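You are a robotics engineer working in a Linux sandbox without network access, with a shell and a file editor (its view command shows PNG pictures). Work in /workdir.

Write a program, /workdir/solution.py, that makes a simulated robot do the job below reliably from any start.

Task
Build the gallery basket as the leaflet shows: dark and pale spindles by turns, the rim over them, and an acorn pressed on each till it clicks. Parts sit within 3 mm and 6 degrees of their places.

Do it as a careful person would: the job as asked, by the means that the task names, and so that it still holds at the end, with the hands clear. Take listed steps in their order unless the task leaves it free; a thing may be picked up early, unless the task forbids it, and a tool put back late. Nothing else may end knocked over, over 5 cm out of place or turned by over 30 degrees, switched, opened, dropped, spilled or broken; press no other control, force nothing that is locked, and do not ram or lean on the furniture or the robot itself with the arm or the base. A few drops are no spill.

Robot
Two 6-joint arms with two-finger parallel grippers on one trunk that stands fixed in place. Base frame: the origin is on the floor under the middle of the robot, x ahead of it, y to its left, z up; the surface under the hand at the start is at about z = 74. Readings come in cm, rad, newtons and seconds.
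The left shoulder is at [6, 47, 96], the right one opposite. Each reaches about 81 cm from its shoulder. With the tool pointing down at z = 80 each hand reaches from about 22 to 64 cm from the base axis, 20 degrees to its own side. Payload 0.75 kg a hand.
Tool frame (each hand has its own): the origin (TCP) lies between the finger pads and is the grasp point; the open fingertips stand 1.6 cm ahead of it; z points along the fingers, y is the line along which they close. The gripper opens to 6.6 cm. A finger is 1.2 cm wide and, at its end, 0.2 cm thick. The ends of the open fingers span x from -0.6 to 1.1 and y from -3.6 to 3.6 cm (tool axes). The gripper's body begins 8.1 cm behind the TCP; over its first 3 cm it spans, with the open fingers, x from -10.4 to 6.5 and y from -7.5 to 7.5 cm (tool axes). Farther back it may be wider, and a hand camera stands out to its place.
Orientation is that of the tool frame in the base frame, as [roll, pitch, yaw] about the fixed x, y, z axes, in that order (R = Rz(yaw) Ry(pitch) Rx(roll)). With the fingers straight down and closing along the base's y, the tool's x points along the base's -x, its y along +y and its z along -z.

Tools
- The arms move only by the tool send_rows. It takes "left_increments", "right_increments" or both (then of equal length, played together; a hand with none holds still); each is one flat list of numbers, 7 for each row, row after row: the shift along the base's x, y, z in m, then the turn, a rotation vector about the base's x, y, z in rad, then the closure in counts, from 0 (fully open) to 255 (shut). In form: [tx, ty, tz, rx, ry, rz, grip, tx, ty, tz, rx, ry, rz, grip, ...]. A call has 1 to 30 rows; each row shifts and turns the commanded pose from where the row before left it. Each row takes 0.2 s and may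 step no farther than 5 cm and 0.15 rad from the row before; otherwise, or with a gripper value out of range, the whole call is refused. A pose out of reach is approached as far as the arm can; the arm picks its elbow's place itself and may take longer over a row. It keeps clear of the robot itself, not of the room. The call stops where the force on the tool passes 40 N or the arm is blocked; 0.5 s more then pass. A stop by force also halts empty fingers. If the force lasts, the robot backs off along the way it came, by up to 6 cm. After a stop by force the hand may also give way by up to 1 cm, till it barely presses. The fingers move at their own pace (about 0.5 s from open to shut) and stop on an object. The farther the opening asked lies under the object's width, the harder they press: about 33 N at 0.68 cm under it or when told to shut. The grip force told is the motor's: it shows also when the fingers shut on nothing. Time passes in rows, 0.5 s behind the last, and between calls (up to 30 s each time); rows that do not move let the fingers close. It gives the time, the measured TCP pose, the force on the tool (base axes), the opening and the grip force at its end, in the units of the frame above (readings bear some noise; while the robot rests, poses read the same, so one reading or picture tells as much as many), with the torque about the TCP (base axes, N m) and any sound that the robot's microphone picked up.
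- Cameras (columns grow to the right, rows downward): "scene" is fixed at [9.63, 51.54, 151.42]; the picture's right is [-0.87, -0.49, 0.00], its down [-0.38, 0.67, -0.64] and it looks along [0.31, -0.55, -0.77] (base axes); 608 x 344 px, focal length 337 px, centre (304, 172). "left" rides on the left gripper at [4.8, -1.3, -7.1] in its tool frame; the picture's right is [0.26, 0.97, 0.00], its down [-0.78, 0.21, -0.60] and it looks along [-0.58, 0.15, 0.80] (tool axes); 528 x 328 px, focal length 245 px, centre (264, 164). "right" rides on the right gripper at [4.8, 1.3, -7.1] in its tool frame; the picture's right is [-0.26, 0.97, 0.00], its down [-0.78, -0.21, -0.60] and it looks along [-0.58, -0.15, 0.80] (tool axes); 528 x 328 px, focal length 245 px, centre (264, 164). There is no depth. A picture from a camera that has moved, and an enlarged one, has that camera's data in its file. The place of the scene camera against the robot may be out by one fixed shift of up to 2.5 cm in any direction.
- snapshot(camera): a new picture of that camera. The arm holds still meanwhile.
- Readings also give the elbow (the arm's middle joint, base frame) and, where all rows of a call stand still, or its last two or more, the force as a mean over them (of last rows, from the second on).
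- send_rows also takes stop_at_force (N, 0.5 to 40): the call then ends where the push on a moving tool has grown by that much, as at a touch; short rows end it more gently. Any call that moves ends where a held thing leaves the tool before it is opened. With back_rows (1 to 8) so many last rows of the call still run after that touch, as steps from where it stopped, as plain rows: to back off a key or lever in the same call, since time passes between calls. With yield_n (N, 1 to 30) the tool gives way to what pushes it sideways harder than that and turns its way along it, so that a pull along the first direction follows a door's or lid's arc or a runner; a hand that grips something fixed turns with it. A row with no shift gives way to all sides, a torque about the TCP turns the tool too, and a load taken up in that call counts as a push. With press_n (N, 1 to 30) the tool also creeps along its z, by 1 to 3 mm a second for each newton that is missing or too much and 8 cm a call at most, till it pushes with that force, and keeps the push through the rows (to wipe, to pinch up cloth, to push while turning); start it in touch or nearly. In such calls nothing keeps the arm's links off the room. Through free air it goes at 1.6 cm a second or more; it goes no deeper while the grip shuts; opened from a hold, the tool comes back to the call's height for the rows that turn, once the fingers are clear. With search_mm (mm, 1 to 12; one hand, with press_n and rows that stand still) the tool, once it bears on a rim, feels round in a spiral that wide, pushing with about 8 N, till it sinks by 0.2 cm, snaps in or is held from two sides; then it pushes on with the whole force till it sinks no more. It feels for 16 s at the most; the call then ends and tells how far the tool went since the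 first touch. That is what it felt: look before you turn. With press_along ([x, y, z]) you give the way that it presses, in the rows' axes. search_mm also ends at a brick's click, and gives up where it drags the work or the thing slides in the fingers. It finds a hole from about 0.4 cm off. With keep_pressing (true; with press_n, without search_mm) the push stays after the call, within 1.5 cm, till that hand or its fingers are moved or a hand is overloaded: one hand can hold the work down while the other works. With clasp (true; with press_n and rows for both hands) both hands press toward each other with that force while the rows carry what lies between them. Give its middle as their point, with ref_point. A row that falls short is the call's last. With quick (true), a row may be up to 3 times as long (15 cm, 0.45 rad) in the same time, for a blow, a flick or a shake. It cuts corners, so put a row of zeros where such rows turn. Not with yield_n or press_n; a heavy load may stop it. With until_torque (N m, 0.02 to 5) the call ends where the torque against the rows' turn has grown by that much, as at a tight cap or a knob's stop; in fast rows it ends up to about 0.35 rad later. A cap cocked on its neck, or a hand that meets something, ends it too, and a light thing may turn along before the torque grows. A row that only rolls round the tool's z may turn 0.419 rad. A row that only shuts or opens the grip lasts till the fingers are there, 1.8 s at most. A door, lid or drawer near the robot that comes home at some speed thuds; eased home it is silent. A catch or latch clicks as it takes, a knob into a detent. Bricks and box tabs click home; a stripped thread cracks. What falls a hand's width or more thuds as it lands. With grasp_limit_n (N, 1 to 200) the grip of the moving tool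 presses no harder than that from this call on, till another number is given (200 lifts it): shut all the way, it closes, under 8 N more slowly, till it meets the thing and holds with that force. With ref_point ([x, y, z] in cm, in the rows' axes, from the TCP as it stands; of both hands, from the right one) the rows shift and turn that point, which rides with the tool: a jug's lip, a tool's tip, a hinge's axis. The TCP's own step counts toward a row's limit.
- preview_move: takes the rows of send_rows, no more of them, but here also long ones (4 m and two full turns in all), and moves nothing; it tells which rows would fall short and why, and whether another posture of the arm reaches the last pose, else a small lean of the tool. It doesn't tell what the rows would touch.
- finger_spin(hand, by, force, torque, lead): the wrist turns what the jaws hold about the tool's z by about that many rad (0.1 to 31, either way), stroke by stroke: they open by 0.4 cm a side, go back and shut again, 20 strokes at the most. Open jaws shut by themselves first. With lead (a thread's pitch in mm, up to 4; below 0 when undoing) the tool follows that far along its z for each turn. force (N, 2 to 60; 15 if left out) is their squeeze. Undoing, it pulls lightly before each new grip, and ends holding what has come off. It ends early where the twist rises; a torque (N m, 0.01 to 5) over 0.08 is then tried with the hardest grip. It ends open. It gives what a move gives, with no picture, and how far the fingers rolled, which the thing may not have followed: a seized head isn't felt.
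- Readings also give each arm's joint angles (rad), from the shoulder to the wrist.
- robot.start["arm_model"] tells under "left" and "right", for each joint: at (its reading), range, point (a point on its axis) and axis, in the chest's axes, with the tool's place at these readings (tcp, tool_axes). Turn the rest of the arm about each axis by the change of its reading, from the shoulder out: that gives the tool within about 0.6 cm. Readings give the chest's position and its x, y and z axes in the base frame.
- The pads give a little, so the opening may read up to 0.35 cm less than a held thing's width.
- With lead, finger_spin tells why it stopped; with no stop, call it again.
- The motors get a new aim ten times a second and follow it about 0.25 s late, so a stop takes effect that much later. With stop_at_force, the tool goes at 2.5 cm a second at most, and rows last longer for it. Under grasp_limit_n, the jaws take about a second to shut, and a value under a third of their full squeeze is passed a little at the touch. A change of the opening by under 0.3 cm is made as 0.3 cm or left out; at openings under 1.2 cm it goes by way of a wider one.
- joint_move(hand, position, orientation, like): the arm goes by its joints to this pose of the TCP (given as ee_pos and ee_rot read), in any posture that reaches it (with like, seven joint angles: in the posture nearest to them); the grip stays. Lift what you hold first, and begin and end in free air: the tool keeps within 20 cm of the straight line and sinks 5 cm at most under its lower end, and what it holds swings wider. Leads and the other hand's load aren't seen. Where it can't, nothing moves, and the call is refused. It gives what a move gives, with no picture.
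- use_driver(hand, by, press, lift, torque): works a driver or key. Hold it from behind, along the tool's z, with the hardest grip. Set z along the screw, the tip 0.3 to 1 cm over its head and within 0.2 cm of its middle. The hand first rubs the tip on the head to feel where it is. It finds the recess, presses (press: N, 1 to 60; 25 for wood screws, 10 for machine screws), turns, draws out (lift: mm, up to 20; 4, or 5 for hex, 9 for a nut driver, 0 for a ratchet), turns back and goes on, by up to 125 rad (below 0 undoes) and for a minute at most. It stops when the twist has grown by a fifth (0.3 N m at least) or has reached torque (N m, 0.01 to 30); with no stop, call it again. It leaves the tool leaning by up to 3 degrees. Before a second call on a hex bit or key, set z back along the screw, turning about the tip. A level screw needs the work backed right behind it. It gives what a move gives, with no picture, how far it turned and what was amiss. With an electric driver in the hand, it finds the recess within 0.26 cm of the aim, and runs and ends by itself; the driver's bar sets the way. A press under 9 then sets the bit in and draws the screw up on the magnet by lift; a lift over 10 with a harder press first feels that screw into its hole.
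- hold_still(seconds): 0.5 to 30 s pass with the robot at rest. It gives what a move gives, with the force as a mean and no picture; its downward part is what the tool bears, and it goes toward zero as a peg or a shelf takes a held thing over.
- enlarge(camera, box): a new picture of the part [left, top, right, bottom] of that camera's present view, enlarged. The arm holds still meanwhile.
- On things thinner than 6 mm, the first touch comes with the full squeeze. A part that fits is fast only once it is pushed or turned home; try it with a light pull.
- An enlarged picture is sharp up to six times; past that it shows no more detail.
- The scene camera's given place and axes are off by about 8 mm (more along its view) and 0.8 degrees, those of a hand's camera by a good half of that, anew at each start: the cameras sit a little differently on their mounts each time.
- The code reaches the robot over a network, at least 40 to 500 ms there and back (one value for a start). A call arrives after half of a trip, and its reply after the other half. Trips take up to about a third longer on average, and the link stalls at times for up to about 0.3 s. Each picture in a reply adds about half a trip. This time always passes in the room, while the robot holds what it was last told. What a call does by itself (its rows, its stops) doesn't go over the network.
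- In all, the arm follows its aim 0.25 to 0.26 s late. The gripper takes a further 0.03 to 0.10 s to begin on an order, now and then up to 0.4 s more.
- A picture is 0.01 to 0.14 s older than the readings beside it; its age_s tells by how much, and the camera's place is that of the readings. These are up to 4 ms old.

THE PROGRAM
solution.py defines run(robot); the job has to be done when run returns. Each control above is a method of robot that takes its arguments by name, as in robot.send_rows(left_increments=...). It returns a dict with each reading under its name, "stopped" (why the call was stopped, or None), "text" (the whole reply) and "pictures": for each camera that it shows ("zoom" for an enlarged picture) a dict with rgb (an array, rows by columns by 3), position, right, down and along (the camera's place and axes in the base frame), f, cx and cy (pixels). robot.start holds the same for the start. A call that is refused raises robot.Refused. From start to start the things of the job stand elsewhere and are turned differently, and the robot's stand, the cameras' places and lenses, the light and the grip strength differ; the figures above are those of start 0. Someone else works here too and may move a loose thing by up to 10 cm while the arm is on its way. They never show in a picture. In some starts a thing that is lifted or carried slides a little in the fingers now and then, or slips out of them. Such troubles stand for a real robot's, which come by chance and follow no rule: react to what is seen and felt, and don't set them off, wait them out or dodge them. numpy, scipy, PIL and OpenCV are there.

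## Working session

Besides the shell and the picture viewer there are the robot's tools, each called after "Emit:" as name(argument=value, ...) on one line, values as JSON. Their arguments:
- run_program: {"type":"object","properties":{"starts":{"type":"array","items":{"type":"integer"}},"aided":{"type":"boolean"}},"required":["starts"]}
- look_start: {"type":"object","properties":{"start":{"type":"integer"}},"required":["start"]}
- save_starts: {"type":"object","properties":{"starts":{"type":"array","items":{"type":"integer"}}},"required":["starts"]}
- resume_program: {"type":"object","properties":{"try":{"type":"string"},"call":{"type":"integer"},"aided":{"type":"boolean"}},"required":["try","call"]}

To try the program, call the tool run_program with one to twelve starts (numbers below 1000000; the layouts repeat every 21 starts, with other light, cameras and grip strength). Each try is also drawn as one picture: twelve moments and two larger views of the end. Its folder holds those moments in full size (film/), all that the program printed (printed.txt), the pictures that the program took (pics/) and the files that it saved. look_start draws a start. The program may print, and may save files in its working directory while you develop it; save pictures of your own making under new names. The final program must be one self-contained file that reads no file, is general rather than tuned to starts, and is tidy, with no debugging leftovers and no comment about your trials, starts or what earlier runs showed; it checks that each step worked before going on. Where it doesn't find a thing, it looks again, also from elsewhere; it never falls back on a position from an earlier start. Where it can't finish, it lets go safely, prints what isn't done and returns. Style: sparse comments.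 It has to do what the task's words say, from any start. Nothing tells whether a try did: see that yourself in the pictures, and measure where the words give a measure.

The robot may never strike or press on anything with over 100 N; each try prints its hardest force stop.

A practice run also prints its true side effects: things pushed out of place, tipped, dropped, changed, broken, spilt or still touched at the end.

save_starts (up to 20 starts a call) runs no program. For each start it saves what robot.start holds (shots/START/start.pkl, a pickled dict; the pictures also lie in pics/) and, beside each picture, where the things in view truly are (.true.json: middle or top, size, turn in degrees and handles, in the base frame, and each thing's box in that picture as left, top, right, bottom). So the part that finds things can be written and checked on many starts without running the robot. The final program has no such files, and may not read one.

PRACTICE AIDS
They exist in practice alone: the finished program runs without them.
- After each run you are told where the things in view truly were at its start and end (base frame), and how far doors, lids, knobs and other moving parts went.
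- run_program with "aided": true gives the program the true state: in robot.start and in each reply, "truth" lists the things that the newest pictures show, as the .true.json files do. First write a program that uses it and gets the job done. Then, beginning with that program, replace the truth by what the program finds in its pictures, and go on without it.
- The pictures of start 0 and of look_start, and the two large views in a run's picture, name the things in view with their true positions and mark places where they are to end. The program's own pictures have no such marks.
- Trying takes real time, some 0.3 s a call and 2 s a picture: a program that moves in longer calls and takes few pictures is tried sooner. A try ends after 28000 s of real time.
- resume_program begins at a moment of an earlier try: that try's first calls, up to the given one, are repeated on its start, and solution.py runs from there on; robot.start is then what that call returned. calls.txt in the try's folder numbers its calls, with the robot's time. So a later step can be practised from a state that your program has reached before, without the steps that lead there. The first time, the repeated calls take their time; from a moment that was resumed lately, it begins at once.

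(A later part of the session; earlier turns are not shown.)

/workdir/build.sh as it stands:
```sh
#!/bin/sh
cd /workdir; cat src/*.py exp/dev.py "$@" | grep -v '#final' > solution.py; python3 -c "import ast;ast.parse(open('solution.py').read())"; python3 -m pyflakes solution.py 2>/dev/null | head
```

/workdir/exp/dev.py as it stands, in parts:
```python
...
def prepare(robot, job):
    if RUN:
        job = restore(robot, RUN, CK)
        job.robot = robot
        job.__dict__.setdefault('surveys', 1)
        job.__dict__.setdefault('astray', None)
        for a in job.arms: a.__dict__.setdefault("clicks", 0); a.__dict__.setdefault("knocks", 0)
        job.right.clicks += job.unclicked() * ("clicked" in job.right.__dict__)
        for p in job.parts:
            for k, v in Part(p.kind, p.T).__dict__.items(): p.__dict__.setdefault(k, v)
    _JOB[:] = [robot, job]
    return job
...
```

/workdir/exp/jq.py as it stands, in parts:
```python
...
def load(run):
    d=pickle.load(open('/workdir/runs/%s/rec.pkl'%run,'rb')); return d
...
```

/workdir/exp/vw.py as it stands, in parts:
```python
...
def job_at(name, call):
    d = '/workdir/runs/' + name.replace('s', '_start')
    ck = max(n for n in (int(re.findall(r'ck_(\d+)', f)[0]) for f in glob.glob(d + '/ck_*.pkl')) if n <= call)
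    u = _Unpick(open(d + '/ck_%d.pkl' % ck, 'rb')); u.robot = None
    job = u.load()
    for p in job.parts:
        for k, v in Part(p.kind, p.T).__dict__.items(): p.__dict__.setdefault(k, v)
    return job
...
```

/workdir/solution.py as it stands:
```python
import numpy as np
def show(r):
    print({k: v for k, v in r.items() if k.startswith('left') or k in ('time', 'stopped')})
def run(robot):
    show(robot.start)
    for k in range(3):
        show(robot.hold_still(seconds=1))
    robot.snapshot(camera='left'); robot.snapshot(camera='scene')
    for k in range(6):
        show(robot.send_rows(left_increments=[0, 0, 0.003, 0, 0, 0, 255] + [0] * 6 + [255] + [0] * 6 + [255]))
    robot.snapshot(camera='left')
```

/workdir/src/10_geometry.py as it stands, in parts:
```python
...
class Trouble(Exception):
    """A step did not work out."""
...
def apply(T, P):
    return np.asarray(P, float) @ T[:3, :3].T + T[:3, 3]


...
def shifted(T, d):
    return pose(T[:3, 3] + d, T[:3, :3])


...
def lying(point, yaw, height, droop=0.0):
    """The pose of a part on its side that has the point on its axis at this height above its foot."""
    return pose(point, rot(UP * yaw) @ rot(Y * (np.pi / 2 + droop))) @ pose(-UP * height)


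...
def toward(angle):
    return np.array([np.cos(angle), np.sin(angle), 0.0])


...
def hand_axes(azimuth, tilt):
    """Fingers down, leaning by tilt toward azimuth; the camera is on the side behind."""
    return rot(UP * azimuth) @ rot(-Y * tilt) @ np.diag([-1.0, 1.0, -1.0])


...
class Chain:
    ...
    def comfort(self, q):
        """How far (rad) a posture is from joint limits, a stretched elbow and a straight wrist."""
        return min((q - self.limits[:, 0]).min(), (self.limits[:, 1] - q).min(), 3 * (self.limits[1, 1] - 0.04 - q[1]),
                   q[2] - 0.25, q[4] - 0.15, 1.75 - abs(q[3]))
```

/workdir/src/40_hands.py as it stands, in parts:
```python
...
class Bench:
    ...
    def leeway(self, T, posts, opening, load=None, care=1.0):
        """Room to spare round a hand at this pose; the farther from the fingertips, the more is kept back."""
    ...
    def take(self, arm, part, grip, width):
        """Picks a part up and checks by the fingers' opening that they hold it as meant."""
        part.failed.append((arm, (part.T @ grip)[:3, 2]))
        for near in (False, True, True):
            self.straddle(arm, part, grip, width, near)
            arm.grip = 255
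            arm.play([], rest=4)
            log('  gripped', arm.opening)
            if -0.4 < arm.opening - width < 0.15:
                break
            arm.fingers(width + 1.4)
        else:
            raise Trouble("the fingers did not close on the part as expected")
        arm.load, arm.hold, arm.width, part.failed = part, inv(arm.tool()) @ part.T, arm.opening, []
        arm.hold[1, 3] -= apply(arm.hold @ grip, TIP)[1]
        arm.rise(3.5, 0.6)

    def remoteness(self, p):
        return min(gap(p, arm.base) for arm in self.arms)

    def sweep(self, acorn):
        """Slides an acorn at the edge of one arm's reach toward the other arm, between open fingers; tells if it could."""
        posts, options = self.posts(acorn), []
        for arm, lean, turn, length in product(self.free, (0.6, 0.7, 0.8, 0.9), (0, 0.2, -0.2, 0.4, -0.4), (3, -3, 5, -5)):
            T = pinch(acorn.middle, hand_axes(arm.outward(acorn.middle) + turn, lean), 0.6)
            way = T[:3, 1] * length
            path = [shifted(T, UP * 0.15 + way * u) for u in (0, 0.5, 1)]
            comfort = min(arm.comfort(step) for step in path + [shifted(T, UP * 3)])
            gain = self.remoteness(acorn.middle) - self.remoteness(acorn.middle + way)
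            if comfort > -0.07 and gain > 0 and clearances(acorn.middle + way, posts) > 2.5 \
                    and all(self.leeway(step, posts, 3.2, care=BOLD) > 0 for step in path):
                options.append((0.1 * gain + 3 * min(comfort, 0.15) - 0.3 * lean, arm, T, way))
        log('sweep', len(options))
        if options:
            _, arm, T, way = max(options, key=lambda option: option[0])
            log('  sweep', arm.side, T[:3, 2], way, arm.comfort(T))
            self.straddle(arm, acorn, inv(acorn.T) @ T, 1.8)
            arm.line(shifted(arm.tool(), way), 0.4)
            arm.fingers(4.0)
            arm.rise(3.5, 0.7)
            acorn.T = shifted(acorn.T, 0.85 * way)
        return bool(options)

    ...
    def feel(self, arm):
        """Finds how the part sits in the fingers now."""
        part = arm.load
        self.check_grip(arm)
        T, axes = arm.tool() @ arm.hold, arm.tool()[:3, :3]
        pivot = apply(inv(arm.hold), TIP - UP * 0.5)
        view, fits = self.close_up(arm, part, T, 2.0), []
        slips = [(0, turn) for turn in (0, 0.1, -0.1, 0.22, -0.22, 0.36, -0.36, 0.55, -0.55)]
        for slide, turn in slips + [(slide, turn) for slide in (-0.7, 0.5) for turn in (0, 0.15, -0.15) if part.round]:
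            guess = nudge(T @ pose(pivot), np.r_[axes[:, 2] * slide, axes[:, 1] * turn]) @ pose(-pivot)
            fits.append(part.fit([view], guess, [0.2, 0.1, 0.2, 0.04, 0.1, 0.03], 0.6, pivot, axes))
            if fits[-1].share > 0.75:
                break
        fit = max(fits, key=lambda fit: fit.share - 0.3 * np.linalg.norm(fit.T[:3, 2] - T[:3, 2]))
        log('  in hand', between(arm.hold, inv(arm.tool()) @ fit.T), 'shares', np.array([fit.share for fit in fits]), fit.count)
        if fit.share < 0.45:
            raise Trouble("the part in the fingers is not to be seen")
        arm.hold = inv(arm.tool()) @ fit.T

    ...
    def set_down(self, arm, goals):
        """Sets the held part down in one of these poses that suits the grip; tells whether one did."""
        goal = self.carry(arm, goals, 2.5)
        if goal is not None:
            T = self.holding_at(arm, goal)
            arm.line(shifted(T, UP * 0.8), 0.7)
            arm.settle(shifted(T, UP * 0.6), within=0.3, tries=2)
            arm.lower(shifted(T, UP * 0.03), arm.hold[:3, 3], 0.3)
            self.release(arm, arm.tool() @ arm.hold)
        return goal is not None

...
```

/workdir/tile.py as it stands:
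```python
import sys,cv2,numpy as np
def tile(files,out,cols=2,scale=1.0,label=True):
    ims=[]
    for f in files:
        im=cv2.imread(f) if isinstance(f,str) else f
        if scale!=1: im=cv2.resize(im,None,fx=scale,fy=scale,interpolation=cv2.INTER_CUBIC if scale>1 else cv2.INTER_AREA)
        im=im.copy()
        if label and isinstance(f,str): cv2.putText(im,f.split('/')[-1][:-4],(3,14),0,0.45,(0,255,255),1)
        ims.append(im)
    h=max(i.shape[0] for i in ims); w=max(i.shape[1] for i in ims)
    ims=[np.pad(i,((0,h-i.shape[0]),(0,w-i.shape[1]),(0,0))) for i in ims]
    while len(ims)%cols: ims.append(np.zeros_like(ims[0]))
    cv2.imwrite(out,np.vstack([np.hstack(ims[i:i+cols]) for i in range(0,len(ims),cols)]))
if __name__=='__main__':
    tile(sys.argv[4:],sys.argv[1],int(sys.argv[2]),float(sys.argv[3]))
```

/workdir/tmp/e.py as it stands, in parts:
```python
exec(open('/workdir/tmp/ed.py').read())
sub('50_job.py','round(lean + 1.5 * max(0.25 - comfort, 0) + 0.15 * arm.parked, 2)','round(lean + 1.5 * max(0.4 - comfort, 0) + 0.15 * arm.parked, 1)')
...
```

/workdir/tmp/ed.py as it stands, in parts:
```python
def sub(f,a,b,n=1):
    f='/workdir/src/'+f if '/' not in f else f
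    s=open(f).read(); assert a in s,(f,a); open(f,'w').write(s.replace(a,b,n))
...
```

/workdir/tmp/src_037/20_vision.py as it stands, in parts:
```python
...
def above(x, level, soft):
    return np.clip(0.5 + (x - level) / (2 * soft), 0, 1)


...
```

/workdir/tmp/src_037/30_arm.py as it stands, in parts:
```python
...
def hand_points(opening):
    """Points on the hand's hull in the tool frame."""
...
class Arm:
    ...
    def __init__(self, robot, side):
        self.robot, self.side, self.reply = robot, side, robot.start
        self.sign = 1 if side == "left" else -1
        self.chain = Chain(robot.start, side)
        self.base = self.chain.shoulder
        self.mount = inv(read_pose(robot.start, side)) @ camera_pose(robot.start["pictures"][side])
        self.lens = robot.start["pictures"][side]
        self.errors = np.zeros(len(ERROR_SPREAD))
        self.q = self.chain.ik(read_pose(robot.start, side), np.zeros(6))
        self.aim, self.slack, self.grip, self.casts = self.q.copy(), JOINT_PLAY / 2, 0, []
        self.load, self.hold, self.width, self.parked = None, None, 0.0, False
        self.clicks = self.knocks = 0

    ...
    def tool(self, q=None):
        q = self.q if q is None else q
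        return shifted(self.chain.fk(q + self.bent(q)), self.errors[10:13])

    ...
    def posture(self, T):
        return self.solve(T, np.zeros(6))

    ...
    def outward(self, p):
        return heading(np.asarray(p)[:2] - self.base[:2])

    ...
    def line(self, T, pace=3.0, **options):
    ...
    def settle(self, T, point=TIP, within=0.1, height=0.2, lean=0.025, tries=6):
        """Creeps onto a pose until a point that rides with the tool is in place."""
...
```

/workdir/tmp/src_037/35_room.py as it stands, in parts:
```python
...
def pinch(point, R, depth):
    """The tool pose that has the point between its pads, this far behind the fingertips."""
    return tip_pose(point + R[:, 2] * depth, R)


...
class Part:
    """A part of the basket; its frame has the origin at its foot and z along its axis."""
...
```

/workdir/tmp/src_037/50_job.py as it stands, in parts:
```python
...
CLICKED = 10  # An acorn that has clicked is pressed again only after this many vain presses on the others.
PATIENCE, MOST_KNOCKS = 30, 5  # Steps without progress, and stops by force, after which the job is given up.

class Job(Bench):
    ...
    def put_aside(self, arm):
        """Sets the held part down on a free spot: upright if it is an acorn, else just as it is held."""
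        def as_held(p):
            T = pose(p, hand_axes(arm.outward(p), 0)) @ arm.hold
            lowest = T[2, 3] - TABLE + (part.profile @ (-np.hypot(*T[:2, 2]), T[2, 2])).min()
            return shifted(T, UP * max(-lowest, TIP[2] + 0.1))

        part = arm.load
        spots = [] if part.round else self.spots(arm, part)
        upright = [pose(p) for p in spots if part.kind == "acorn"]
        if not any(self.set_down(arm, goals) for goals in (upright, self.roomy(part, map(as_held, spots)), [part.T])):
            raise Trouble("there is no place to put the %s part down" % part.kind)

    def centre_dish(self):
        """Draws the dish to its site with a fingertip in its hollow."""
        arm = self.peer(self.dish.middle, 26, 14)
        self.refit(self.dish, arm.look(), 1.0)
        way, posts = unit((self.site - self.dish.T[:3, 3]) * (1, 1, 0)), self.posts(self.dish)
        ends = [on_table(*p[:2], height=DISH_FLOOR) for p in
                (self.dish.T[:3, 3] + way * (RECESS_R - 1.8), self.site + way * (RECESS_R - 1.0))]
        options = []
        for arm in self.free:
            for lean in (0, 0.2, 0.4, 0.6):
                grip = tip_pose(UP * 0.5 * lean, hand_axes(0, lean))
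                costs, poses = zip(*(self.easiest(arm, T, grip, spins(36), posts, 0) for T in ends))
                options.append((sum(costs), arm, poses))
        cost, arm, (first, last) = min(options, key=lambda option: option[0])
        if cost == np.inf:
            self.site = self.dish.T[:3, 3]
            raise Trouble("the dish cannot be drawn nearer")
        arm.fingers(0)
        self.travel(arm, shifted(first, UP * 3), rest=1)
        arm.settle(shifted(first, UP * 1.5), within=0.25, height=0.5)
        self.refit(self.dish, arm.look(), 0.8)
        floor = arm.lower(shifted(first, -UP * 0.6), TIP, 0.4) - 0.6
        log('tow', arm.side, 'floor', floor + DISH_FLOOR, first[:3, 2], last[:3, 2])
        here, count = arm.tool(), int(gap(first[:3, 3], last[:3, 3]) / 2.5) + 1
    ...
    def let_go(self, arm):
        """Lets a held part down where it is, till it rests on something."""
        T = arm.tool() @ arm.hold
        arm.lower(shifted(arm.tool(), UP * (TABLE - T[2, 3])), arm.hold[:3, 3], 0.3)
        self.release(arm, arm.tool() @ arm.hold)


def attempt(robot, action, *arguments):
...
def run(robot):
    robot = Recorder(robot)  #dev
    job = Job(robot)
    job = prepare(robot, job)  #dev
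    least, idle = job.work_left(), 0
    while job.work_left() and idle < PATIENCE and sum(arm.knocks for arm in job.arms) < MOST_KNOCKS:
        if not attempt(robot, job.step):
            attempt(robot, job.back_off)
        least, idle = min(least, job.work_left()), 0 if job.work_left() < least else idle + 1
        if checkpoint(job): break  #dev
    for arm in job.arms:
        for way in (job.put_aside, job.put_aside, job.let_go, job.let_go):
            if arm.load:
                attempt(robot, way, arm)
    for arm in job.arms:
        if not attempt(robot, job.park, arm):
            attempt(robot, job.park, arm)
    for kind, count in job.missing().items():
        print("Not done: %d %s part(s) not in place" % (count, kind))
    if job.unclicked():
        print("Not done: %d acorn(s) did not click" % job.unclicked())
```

```bash
cd /workdir && cat exp/vw.py | head -40; ls runs/038_start131/ck_*; ./build.sh; cat > tmp/env.py <<'EOF'
exec(open('/workdir/exp/vw.py').read())
job = job_at('038_start131', 551) if 0 else None
EOF
grep -n "FINGER" src/*.py
```

```text
import sys, glob, pickle, os, re
os.chdir('/workdir/tmp')
exec(compile(''.join(open(f).read() for f in sorted(glob.glob('/workdir/src/*.py')) + ['/workdir/exp/dev.py']), 'src', 'exec'))
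def log(*a): print(*a)
_C = {}
def recs(name):
    d = '/workdir/runs/' + name.replace('s', '_start')
    if d not in _C: _C.clear(); _C[d] = pickle.load(open(d + '/rec.pkl', 'rb'))
    return (d,) + _C[d]
def job_at(name, call):
    d = '/workdir/runs/' + name.replace('s', '_start')
    ck = max(n for n in (int(re.findall(r'ck_(\d+)', f)[0]) for f in glob.glob(d + '/ck_*.pkl')) if n <= call)
    u = _Unpick(open(d + '/ck_%d.pkl' % ck, 'rb')); u.robot = None
    job = u.load()
    for p in job.parts:
        for k, v in Part(p.kind, p.T).__dict__.items(): p.__dict__.setdefault(k, v)
    return job
def get(name, call, job=None):
    d, start, rec, base = recs(name)
    job = job or job_at(name, call)
    i = call - base - 1
    while not rec[i][2]['pictures']: i -= 1
    side = rec[i][1]['camera']; arm = getattr(job, side)
    p = dict(list(rec[i][2]['pictures'].values())[0]); p['rgb'] = cv2.imdecode(p['rgb'], 1)
    while rec[i][0] != 'send_rows' or side + '_increments' not in rec[i][1]: i -= 1
    arm.reply = rec[i][2]; ja = arm.reply[side + '_joint angles']
    arm.q = arm.chain.ik(read_pose(arm.reply, side), np.array([0, 0, 0, ja[4], 0, ja[6]]) * -arm.sign)
    view = View(p, arm.tool() @ arm.true_mount(), arm.tool(), arm.opening, np.median(arm.casts or [np.zeros(3)], 0))
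    view.arm, view.q = arm, arm.q
    return job, view
def draw(view, part, T, text=''):
    im = view.rgb[..., ::-1].copy()
    for P, N, k in part.edges(apply(inv(T), view.eye), 3 / view.scale(T[:3, 3])):
        P = apply(T, P)
        for uv in view.project(P[view.sees(P)]): cv2.circle(im, tuple(np.round(uv).astype(int)), 0, (0, 255, 0))
    cv2.putText(im, text, (2, 12), 0, 0.45, (0, 255, 255))
    return cv2.resize(im, (528, 328))
def sheet(ims, cols=3, scale=1):
    ims = ims + [np.zeros_like(ims[0])] * (-len(ims) % cols)
    cv2.imwrite('/workdir/tmp/a.png', cv2.resize(np.vstack([np.hstack(ims[k:k + cols]) for k in range(0, len(ims), cols)]), None, fx=scale, fy=scale, interpolation=cv2.INTER_AREA))
runs/038_start131/ck_1007.pkl
runs/038_start131/ck_1029.pkl
runs/038_start131/ck_1043.pkl
runs/038_start131/ck_1070.pkl
runs/038_start131/ck_1088.pkl
runs/038_start131/ck_110.pkl
runs/038_start131/ck_1107.pkl
runs/038_start131/ck_136.pkl
runs/038_start131/ck_145.pkl
runs/038_start131/ck_175.pkl
runs/038_start131/ck_201.pkl
runs/038_start131/ck_258.pkl
runs/038_start131/ck_270.pkl
runs/038_start131/ck_294.pkl
runs/038_start131/ck_306.pkl
runs/038_start131/ck_324.pkl
runs/038_start131/ck_337.pkl
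runs/038_start131/ck_358.pkl
runs/038_start131/ck_373.pkl
runs/038_start131/ck_390.pkl
runs/038_start131/ck_403.pkl
runs/038_start131/ck_419.pkl
runs/038_start131/ck_433.pkl
runs/038_start131/ck_448.pkl
runs/038_start131/ck_462.pkl
runs/038_start131/ck_476.pkl
runs/038_start131/ck_489.pkl
runs/038_start131/ck_506.pkl
runs/038_start131/ck_523.pkl
runs/038_start131/ck_546.pkl
runs/038_start131/ck_573.pkl
runs/038_start131/ck_600.pkl
runs/038_start131/ck_61.pkl
runs/038_start131/ck_627.pkl
runs/038_start131/ck_652.pkl
runs/038_start131/ck_669.pkl
runs/038_start131/ck_688.pkl
runs/038_start131/ck_704.pkl
runs/038_start131/ck_720.pkl
runs/038_start131/ck_737.pkl
runs/038_start131/ck_754.pkl
runs/038_start131/ck_770.pkl
runs/038_start131/ck_790.pkl
runs/038_start131/ck_802.pkl
runs/038_start131/ck_829.pkl
runs/038_start131/ck_846.pkl
runs/038_start131/ck_85.pkl
runs/038_start131/ck_866.pkl
runs/038_start131/ck_892.pkl
runs/038_start131/ck_910.pkl
runs/038_start131/ck_934.pkl
runs/038_start131/ck_948.pkl
runs/038_start131/ck_963.pkl
runs/038_start131/ck_988.pkl
src/20_vision.py:17:FINGER = np.array([(1.6, -0.3, 0.85, 0.0, 0.3), (-4.6, -2.6, 2.4, 0.55, 2.5), (-6.6, -2.8, 2.6, 0.65, 2.7)])
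src/20_vision.py:115:            for normals, offsets in FINGER_SOLIDS:
src/20_vision.py:126:    for a, b in zip(FINGER, FINGER[1:]):
src/20_vision.py:136:FINGER_SOLIDS = finger_solids()
src/30_arm.py:17:        x0, x1, y0, y1 = (np.interp(-z, -FINGER[:, 0], FINGER[:, k]) for k in (1, 2, 3, 4))
```

```bash
cd /workdir && cat > tmp/env.py <<'EOF'
exec(open('/workdir/exp/vw.py').read())
def log(*a): pass
for name in ('038s131','038s132','036s114','036s116'):
    job = job_at(name, 600)
    arm = job.right
    print(name, 'limits', arm.chain.limits[1], arm.errors[:13].round(3))
    posts = np.array([[0,0,1,0.]])
    for d in (73, 74, 75, 75.5, 76, 76.5):
        p = arm.base*(1,1,0) + toward(0.47)*d + UP*74.94
        out=[]
        for depth in (0.6, 0.2, -0.1):
            best=(-9,None)
            for lean in np.arange(0.6,1.16,0.05):
                T = pinch(p, hand_axes(arm.outward(p), lean), depth)
                tips = apply(T, hand_points(3.2))[:, 2].min() - TABLE
                T = shifted(T, UP*max(0.08-tips, 0.0))
                if job.leeway(shifted(T, UP*0.15), posts, 3.2, care=BOLD) > 0:
                    c = min(arm.comfort(shifted(T, UP*0.15)), arm.comfort(shifted(T, UP*3)))
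                    if c > best[0]: best=(round(c,3), round(lean,2), arm.posture(T)[1:3].round(2))
            out.append(best)
        print(d, out)
EOF
python3 tmp/env.py
```

```text
038s131 limits [-1.62  1.42] [-0.01  0.01  0.    0.    0.02 -0.05 -0.    0.   -0.   -0.    0.    0.1  -0.02]
73 [(np.float64(0.021), np.float64(0.9), array([1.37, 0.67])), (np.float64(0.041), np.float64(0.85), array([1.37, 0.64])), (np.float64(0.069), np.float64(0.85), array([1.35, 0.67]))]
74 [(np.float64(-0.092), np.float64(0.95), array([1.41, 0.62])), (np.float64(-0.027), np.float64(0.95), array([1.39, 0.65])), (np.float64(-0.013), np.float64(0.9), array([1.39, 0.63]))]
75 [(np.float64(-0.221), np.float64(1.0), array([1.46, 0.56])), (np.float64(-0.148), np.float64(1.05), array([1.43, 0.64])), (np.float64(-0.1), np.float64(1.0), array([1.41, 0.63]))]
75.5 [(np.float64(-0.309), np.float64(1.0), array([1.48, 0.49])), (np.float64(-0.212), np.float64(1.05), array([1.45, 0.59])), (np.float64(-0.161), np.float64(1.05), array([1.43, 0.62]))]
76 [(np.float64(-0.41), np.float64(1.0), array([1.52, 0.42])), (np.float64(-0.294), np.float64(1.05), array([1.48, 0.53])), (np.float64(-0.238), np.float64(1.05), array([1.46, 0.57]))]
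76.5 [(np.float64(-0.531), np.float64(1.0), array([1.56, 0.34])), (np.float64(-0.386), np.float64(1.05), array([1.51, 0.47])), (np.float64(-0.324), np.float64(1.05), array([1.49, 0.5 ]))]
038s132 limits [-1.62  1.42] [-0.03 -0.01 -0.    0.06  0.05  0.01 -0.    0.   -0.   -0.01  0.01 -0.07 -0.2 ]
73 [(np.float64(-0.006), np.float64(0.9), array([1.38, 0.66])), (np.float64(0.014), np.float64(0.85), array([1.38, 0.64])), (np.float64(0.06), np.float64(0.85), array([1.36, 0.66]))]
74 [(np.float64(-0.119), np.float64(0.95), array([1.42, 0.62])), (np.float64(-0.053), np.float64(0.95), array([1.4 , 0.65])), (np.float64(-0.041), np.float64(0.9), array([1.39, 0.62]))]
75 [(np.float64(-0.248), np.float64(1.0), array([1.46, 0.55])), (np.float64(-0.172), np.float64(1.05), array([1.44, 0.64])), (np.float64(-0.127), np.float64(1.0), array([1.42, 0.63]))]
75.5 [(np.float64(-0.337), np.float64(1.0), array([1.49, 0.49])), (np.float64(-0.238), np.float64(1.05), array([1.46, 0.59])), (np.float64(-0.187), np.float64(1.05), array([1.44, 0.62]))]
76 [(np.float64(-0.439), np.float64(1.0), array([1.53, 0.42])), (np.float64(-0.321), np.float64(1.05), array([1.49, 0.53])), (np.float64(-0.265), np.float64(1.05), array([1.47, 0.56]))]
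76.5 [(np.float64(-0.563), np.float64(1.0), array([1.57, 0.33])), (np.float64(-0.414), np.float64(1.05), array([1.52, 0.46])), (np.float64(-0.351), np.float64(1.05), array([1.5, 0.5]))]
036s114 limits [-1.62  1.42] [ 0.01  0.01  0.01 -0.02  0.   -0.01 -0.    0.   -0.   -0.   -0.    0.09  0.04]
73 [(np.float64(0.024), np.float64(0.9), array([1.37, 0.66])), (np.float64(0.044), np.float64(0.85), array([1.37, 0.64])), (np.float64(0.07), np.float64(0.85), array([1.35, 0.66]))]
74 [(np.float64(-0.082), np.float64(1.0), array([1.4 , 0.66])), (np.float64(-0.025), np.float64(0.95), array([1.39, 0.65])), (np.float64(-0.011), np.float64(0.9), array([1.38, 0.62]))]
75 [(np.float64(-0.219), np.float64(1.0), array([1.45, 0.55])), (np.float64(-0.135), np.float64(1.05), array([1.43, 0.64])), (np.float64(-0.098), np.float64(1.0), array([1.41, 0.63]))]
75.5 [(np.float64(-0.307), np.float64(1.0), array([1.48, 0.49])), (np.float64(-0.21), np.float64(1.05), array([1.45, 0.59])), (np.float64(-0.158), np.float64(1.05), array([1.43, 0.62]))]
76 [(np.float64(-0.409), np.float64(1.0), array([1.52, 0.42])), (np.float64(-0.292), np.float64(1.05), array([1.48, 0.53])), (np.float64(-0.236), np.float64(1.05), array([1.46, 0.56]))]
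76.5 [(np.float64(-0.531), np.float64(1.0), array([1.56, 0.33])), (np.float64(-0.385), np.float64(1.05), array([1.51, 0.46])), (np.float64(-0.322), np.float64(1.05), array([1.49, 0.5 ]))]
036s116 limits [-1.62  1.42] [-0.01 -0.   -0.    0.04  0.02  0.01  0.    0.   -0.   -0.    0.   -0.05 -0.14]
73 [(np.float64(0.006), np.float64(0.9), array([1.38, 0.67])), (np.float64(0.026), np.float64(0.85), array([1.37, 0.64])), (np.float64(0.064), np.float64(0.85), array([1.36, 0.67]))]
74 [(np.float64(-0.1), np.float64(1.0), array([1.41, 0.66])), (np.float64(-0.042), np.float64(0.95), array([1.39, 0.65])), (np.float64(-0.029), np.float64(0.9), array([1.39, 0.63]))]
75 [(np.float64(-0.237), np.float64(1.0), array([1.46, 0.56])), (np.float64(-0.152), np.float64(1.05), array([1.43, 0.64])), (np.float64(-0.115), np.float64(1.0), array([1.42, 0.63]))]
75.5 [(np.float64(-0.326), np.float64(1.0), array([1.49, 0.49])), (np.float64(-0.227), np.float64(1.05), array([1.46, 0.59])), (np.float64(-0.175), np.float64(1.05), array([1.44, 0.62]))]
76 [(np.float64(-0.428), np.float64(1.0), array([1.52, 0.42])), (np.float64(-0.309), np.float64(1.05), array([1.48, 0.53])), (np.float64(-0.253), np.float64(1.05), array([1.47, 0.56]))]
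76.5 [(np.float64(-0.552), np.float64(1.0), array([1.57, 0.33])), (np.float64(-0.403), np.float64(1.05), array([1.52, 0.46])), (np.float64(-0.34), np.float64(1.05), array([1.49, 0.5 ]))]
```

```bash
cd /workdir && python3 - <<'EOF'
import json,glob,numpy as np
for f in sorted(glob.glob('runs/037_start131/pics/*.json'), key=lambda f:int(f.split('/')[-1].split('_')[0])):
    d=json.load(open(f))
    p=np.array(d['position']); a=np.array(d['along'])
    r,dn=np.array(d['right']),np.array(d['down'])
    for name,t in (('old',(65.6,-18,74.9)),('new',(73.5,-12.4,74.9))):
        v=np.array(t)-p
        if np.linalg.norm(v)<27: print(f.split('/')[-1], name, p, round(np.linalg.norm(v),1), d.get('time'))
EOF
cat runs/037_start131/pics/042_zoom.json 2>/dev/null | head -30
```

```text
707_zoom.json old [ 48.41 -10.64  90.61] 24.4 None
711_zoom.json old [59.28 -7.16 88.92] 18.8 None
711_zoom.json new [59.28 -7.16 88.92] 20.6 None
714_zoom.json old [59.94 -7.05 86.59] 17.0 None
714_zoom.json new [59.94 -7.05 86.59] 18.7 None
736_zoom.json old [ 55.08 -20.27  91.45] 19.7 None
736_zoom.json new [ 55.08 -20.27  91.45] 26.0 None
739_zoom.json old [ 56.92 -21.31  83.87] 12.9 None
739_zoom.json new [ 56.92 -21.31  83.87] 20.9 None
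775_zoom.json old [ 57.14 -17.44  85.69] 13.7 None
775_zoom.json new [ 57.14 -17.44  85.69] 20.2 None
1009_zoom.json old [ 46.09 -28.95  88.18] 26.0 None
1011_zoom.json old [ 45.63 -29.27  86.24] 25.6 None
1077_zoom.json old [ 52.18 -30.09  94.18] 26.4 None
1081_zoom.json old [ 52.47 -26.01  88.21] 20.3 None
1084_zoom.json old [ 52.64 -27.03  85.86] 19.2 None
1152_zoom.json old [ 59.84 -21.86  85.76] 12.9 None
1152_zoom.json new [ 59.84 -21.86  85.76] 19.9 None
1155_zoom.json old [ 59.67 -22.01  85.15] 12.5 None
1155_zoom.json new [ 59.67 -22.01  85.15] 19.7 None
1158_zoom.json old [ 56.02 -12.81  84.95] 14.8 None
1158_zoom.json new [ 56.02 -12.81  84.95] 20.2 None
1161_zoom.json old [ 55.99 -12.96  84.6 ] 14.6 None
1161_zoom.json new [ 55.99 -12.96  84.6 ] 20.0 None
1164_zoom.json old [ 57.83 -17.42  86.16] 13.7 None
1164_zoom.json new [ 57.83 -17.42  86.16] 19.9 None
1199_zoom.json old [ 57.08 -17.43  85.55] 13.7 None
1199_zoom.json new [ 57.08 -17.43  85.55] 20.2 None
1202_zoom.json old [ 59.5  -21.83  85.55] 12.9 None
1202_zoom.json new [ 59.5  -21.83  85.55] 20.0 None
1205_zoom.json old [ 59.41 -22.01  85.19] 12.7 None
1205_zoom.json new [ 59.41 -22.01  85.19] 19.9 None
1208_zoom.json old [ 56.11 -12.65  84.64] 14.6 None
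1208_zoom.json new [ 56.11 -12.65  84.64] 19.9 None
1211_zoom.json old [ 55.86 -12.93  84.29] 14.4 None
1211_zoom.json new [ 55.86 -12.93  84.29] 20.0 None
1214_zoom.json old [ 57.89 -17.47  86.01] 13.5 None
1214_zoom.json new [ 57.89 -17.47  86.01] 19.8 None
1247_zoom.json old [ 57.22 -17.28  85.81] 13.8 None
1247_zoom.json new [ 57.22 -17.28  85.81] 20.2 None
1251_zoom.json old [ 59.35 -21.97  85.35] 12.8 None
1251_zoom.json new [ 59.35 -21.97  85.35] 20.0 None
1254_zoom.json old [ 59.85 -21.81  85.59] 12.7 None
1254_zoom.json new [ 59.85 -21.81  85.59] 19.7 None
1257_zoom.json old [ 55.91 -12.8   84.82] 14.8 None
1257_zoom.json new [ 55.91 -12.8   84.82] 20.2 None
1260_zoom.json old [ 55.88 -13.03  84.42] 14.5 None
1260_zoom.json new [ 55.88 -13.03  84.42] 20.0 None
1263_zoom.json old [ 57.89 -17.48  86.04] 13.6 None
1263_zoom.json new [ 57.89 -17.48  86.04] 19.8 None
1296_zoom.json old [ 57.71 -17.25  85.8 ] 13.5 None
1296_zoom.json new [ 57.71 -17.25  85.8 ] 19.8 None
1299_zoom.json old [ 59.48 -21.97  85.43] 12.8 None
1299_zoom.json new [ 59.48 -21.97  85.43] 20.0 None
1302_zoom.json old [ 59.85 -21.94  85.79] 12.9 None
1302_zoom.json new [ 59.85 -21.94  85.79] 19.9 None
1305_zoom.json old [ 55.98 -12.81  84.55] 14.6 None
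1305_zoom.json new [ 55.98 -12.81  84.55] 20.0 None
1309_zoom.json old [ 55.95 -13.03  84.38] 14.4 None
1309_zoom.json new [ 55.95 -13.03  84.38] 20.0 None
1312_zoom.json old [ 57.88 -17.42  86.06] 13.6 None
1312_zoom.json new [ 57.88 -17.42  86.06] 19.8 None
1345_zoom.json old [ 56.97 -17.52  85.33] 13.5 None
1345_zoom.json new [ 56.97 -17.52  85.33] 20.2 None
1348_zoom.json old [ 59.94 -21.71  86.35] 13.3 None
1348_zoom.json new [ 59.94 -21.71  86.35] 20.0 None
1351_zoom.json old [ 59.65 -21.96  85.  ] 12.4 None
1351_zoom.json new [ 59.65 -21.96  85.  ] 19.6 None
```

```bash
cd /workdir/runs/037_start131/pics && python3 /workdir/tile.py /workdir/tmp/a.png 3 1 711_zoom.png 714_zoom.png 736_zoom.png 739_zoom.png 775_zoom.png 1152_zoom.png; ls | awk -F_ '$1>=730 && $1<=780' | grep png | tr '\n' ' '
```

```text
736_zoom.png 739_zoom.png 745_left.png 747_left.png 749_left.png 751_left.png 753_left.png 755_left.png 757_left.png 761_right.png 763_right.png 765_right.png 767_right.png 769_right.png 771_right.png 773_right.png 775_zoom.png 778_zoom.png 
```

View /workdir/tmp/a.png

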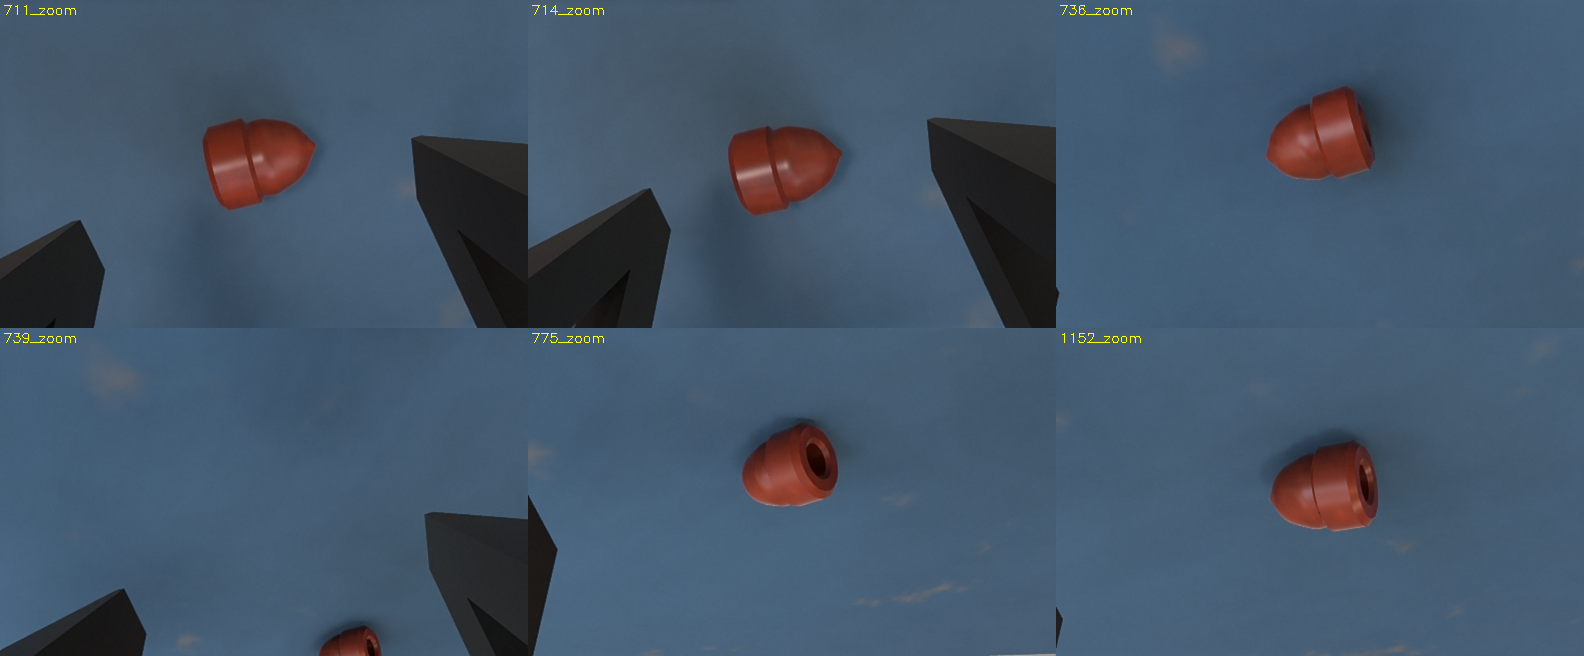

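```bash
cd /workdir && cp -r src tmp/src_037b; grep -h SETBACK runs/03[4-8]*/log.txt | sed 's/.*SETBACK//; s/row [0-9]*/row N/; s/left\|right/X/g' | sort | uniq -c | sort -rn; python3 - <<'EOF'
exec(open('/workdir/tmp/ed.py').read())
sub('src/40_hands.py', """            arm.line(shifted(T, UP * 0.8), 0.7)
            arm.settle(shifted(T, UP * 0.6), within=0.3, tries=2)
""", """            # The part may have slid down in the fingers, so the table is felt for from well above.
            arm.line(shifted(T, UP * 1.4), 0.7)
            arm.settle(shifted(T, UP * 1.2), within=0.3, height=0.35, tries=2)
""")
sub('src/40_hands.py', """        arm.load, arm.hold, arm.width, part.failed = part, inv(arm.tool()) @ part.T, arm.opening, []
""", """        arm.load, arm.hold, arm.width, arm.tries, part.failed = part, inv(arm.tool()) @ part.T, arm.opening, 0, []
""")
sub('src/30_arm.py', "self.clicks = self.knocks = 0", "self.clicks = self.knocks = self.tries = 0")
sub('src/40_hands.py', """        for arm, lean, turn, length in product(self.free, (0.6, 0.7, 0.8, 0.9), (0, 0.2, -0.2, 0.4, -0.4), (3, -3, 5, -5)):
            T = pinch(acorn.middle, hand_axes(arm.outward(acorn.middle) + turn, lean), 0.6)
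""", """        for arm, lean, turn, length, depth in product(
                self.free, (0.6, 0.7, 0.8, 0.9, 1.0), (0, 0.2, -0.2, 0.4, -0.4), (3, -3, 5, -5), (0.6, 0.3, 0)):
            T = pinch(acorn.middle, hand_axes(arm.outward(acorn.middle) + turn, lean), depth)
""")
sub('src/40_hands.py', "if comfort > -0.07 and gain > 0", "if comfort > -0.09 and gain > 0")
sub('src/40_hands.py', "3 * min(comfort, 0.15) - 0.3 * lean, arm", "3 * min(comfort, 0.15) - 0.3 * lean + depth, arm")
sub('src/50_job.py', '''        """Sets the held part down on a free spot: upright if it is an acorn, else just as it is held."""''',
 '''        """Sets the held part down on a free spot, each time another: upright if it is an acorn, else as it is held."""''')
sub('src/50_job.py', """        part = arm.load
        spots = [] if part.round else self.spots(arm, part)
""", """        part, arm.tries = arm.load, arm.tries + 1
        if arm.tries > 4:
            return self.let_go(arm)
        spots = [] if part.round else self.spots(arm, part)[arm.tries - 1:]
""")
sub('src/50_job.py', """        for way in (job.put_aside, job.put_aside, job.let_go, job.let_go):
            if arm.load:
                attempt(robot, way, arm)
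""", """        for _ in range(7):
            if arm.load and not attempt(robot, job.put_aside, arm):
                attempt(robot, job.back_off)
""")
sub('src/50_job.py', "PATIENCE, MOST_KNOCKS = 30, 5", "PATIENCE, MOST_KNOCKS = 40, 5")
sub('src/50_job.py', """        if cost == np.inf:
            self.site""", """        if cost == np.inf or self.dish.snags > 6:
            self.site""")
sub('src/50_job.py', '''        """Draws the dish to its site with a fingertip in its hollow."""
''', '''        """Draws the dish to its site with a fingertip in its hollow."""
        self.dish.snags += 1
''')
sub('exp/dev.py', 'a.__dict__.setdefault("knocks", 0)', 'a.__dict__.setdefault("knocks", 0); a.__dict__.setdefault("tries", 0)')
EOF
./build.sh; cat > tmp/env.py <<'EOF'
exec(open('/workdir/exp/vw.py').read())
import time
job = job_at('038s131', 600)
job.straddle = lambda *a: (_ for _ in ()).throw(Trouble('x'))
for p in ((62.4,-2.4),(63.2,-3.2),(73.2,-23.2),(71.5,-13.4),(72,-13.2),(72.4,-13),(72.8,-12.8)):
    a = Part('acorn', lying(np.r_[p, 74.94], -0.65, 1.0)); job.parts.append(a)
    t=time.time(); print(p, round(job.remoteness(a.middle),1))
    try: job.sweep(a)
    except Trouble: pass
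    print('   %.1f s' % (time.time()-t)); job.parts.remove(a)
EOF
python3 tmp/env.py
```

```text
     12  the acorn part is not where it was
      8  the acorn part cannot be taken where it lies
      7  the X arm did not get through: stopped in row N (X hand): the held thing X the tool; the commanded pose is now the measured one
      2  the dish part is not where it was
      2  the X arm did not get through: out of reach
      1  the rim part is not where it was
      1  the rim part does not go all the way down
      1  the pale part is not where it was
      1  the dark part is not where it was
      1  an acorn is not on its peg
      1  an acorn did not click
(62.4, -2.4) 71.9
sweep 27
  sweep right [ 0.56  0.44 -0.7 ] [-3.1   3.92  0.  ] 0.06663475844165156
   2.0 s
(63.2, -3.2) 72.0
sweep 25
  sweep right [ 0.57  0.44 -0.7 ] [-3.04  3.97  0.  ] 0.05929872145616599
   1.4 s
(73.2, -23.2) 71.3
sweep 56
  sweep right [ 0.71  0.1  -0.7 ] [ 0.7  -4.95 -0.  ] 0.07687899922672892
   1.0 s
(71.5, -13.4) 73.6
sweep 12
  sweep right [ 0.66  0.53 -0.54] [-3.12  3.91  0.  ] -0.04599158846927098
   0.8 s
(72, -13.2) 74.1
sweep 2
  sweep right [ 0.66  0.52 -0.54] [-3.12  3.91  0.  ] -0.07378144693713451
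   0.9 s
(72.4, -13) 74.6
sweep 0
   0.8 s
(72.8, -12.8) 75.0
sweep 0
   0.8 s
```

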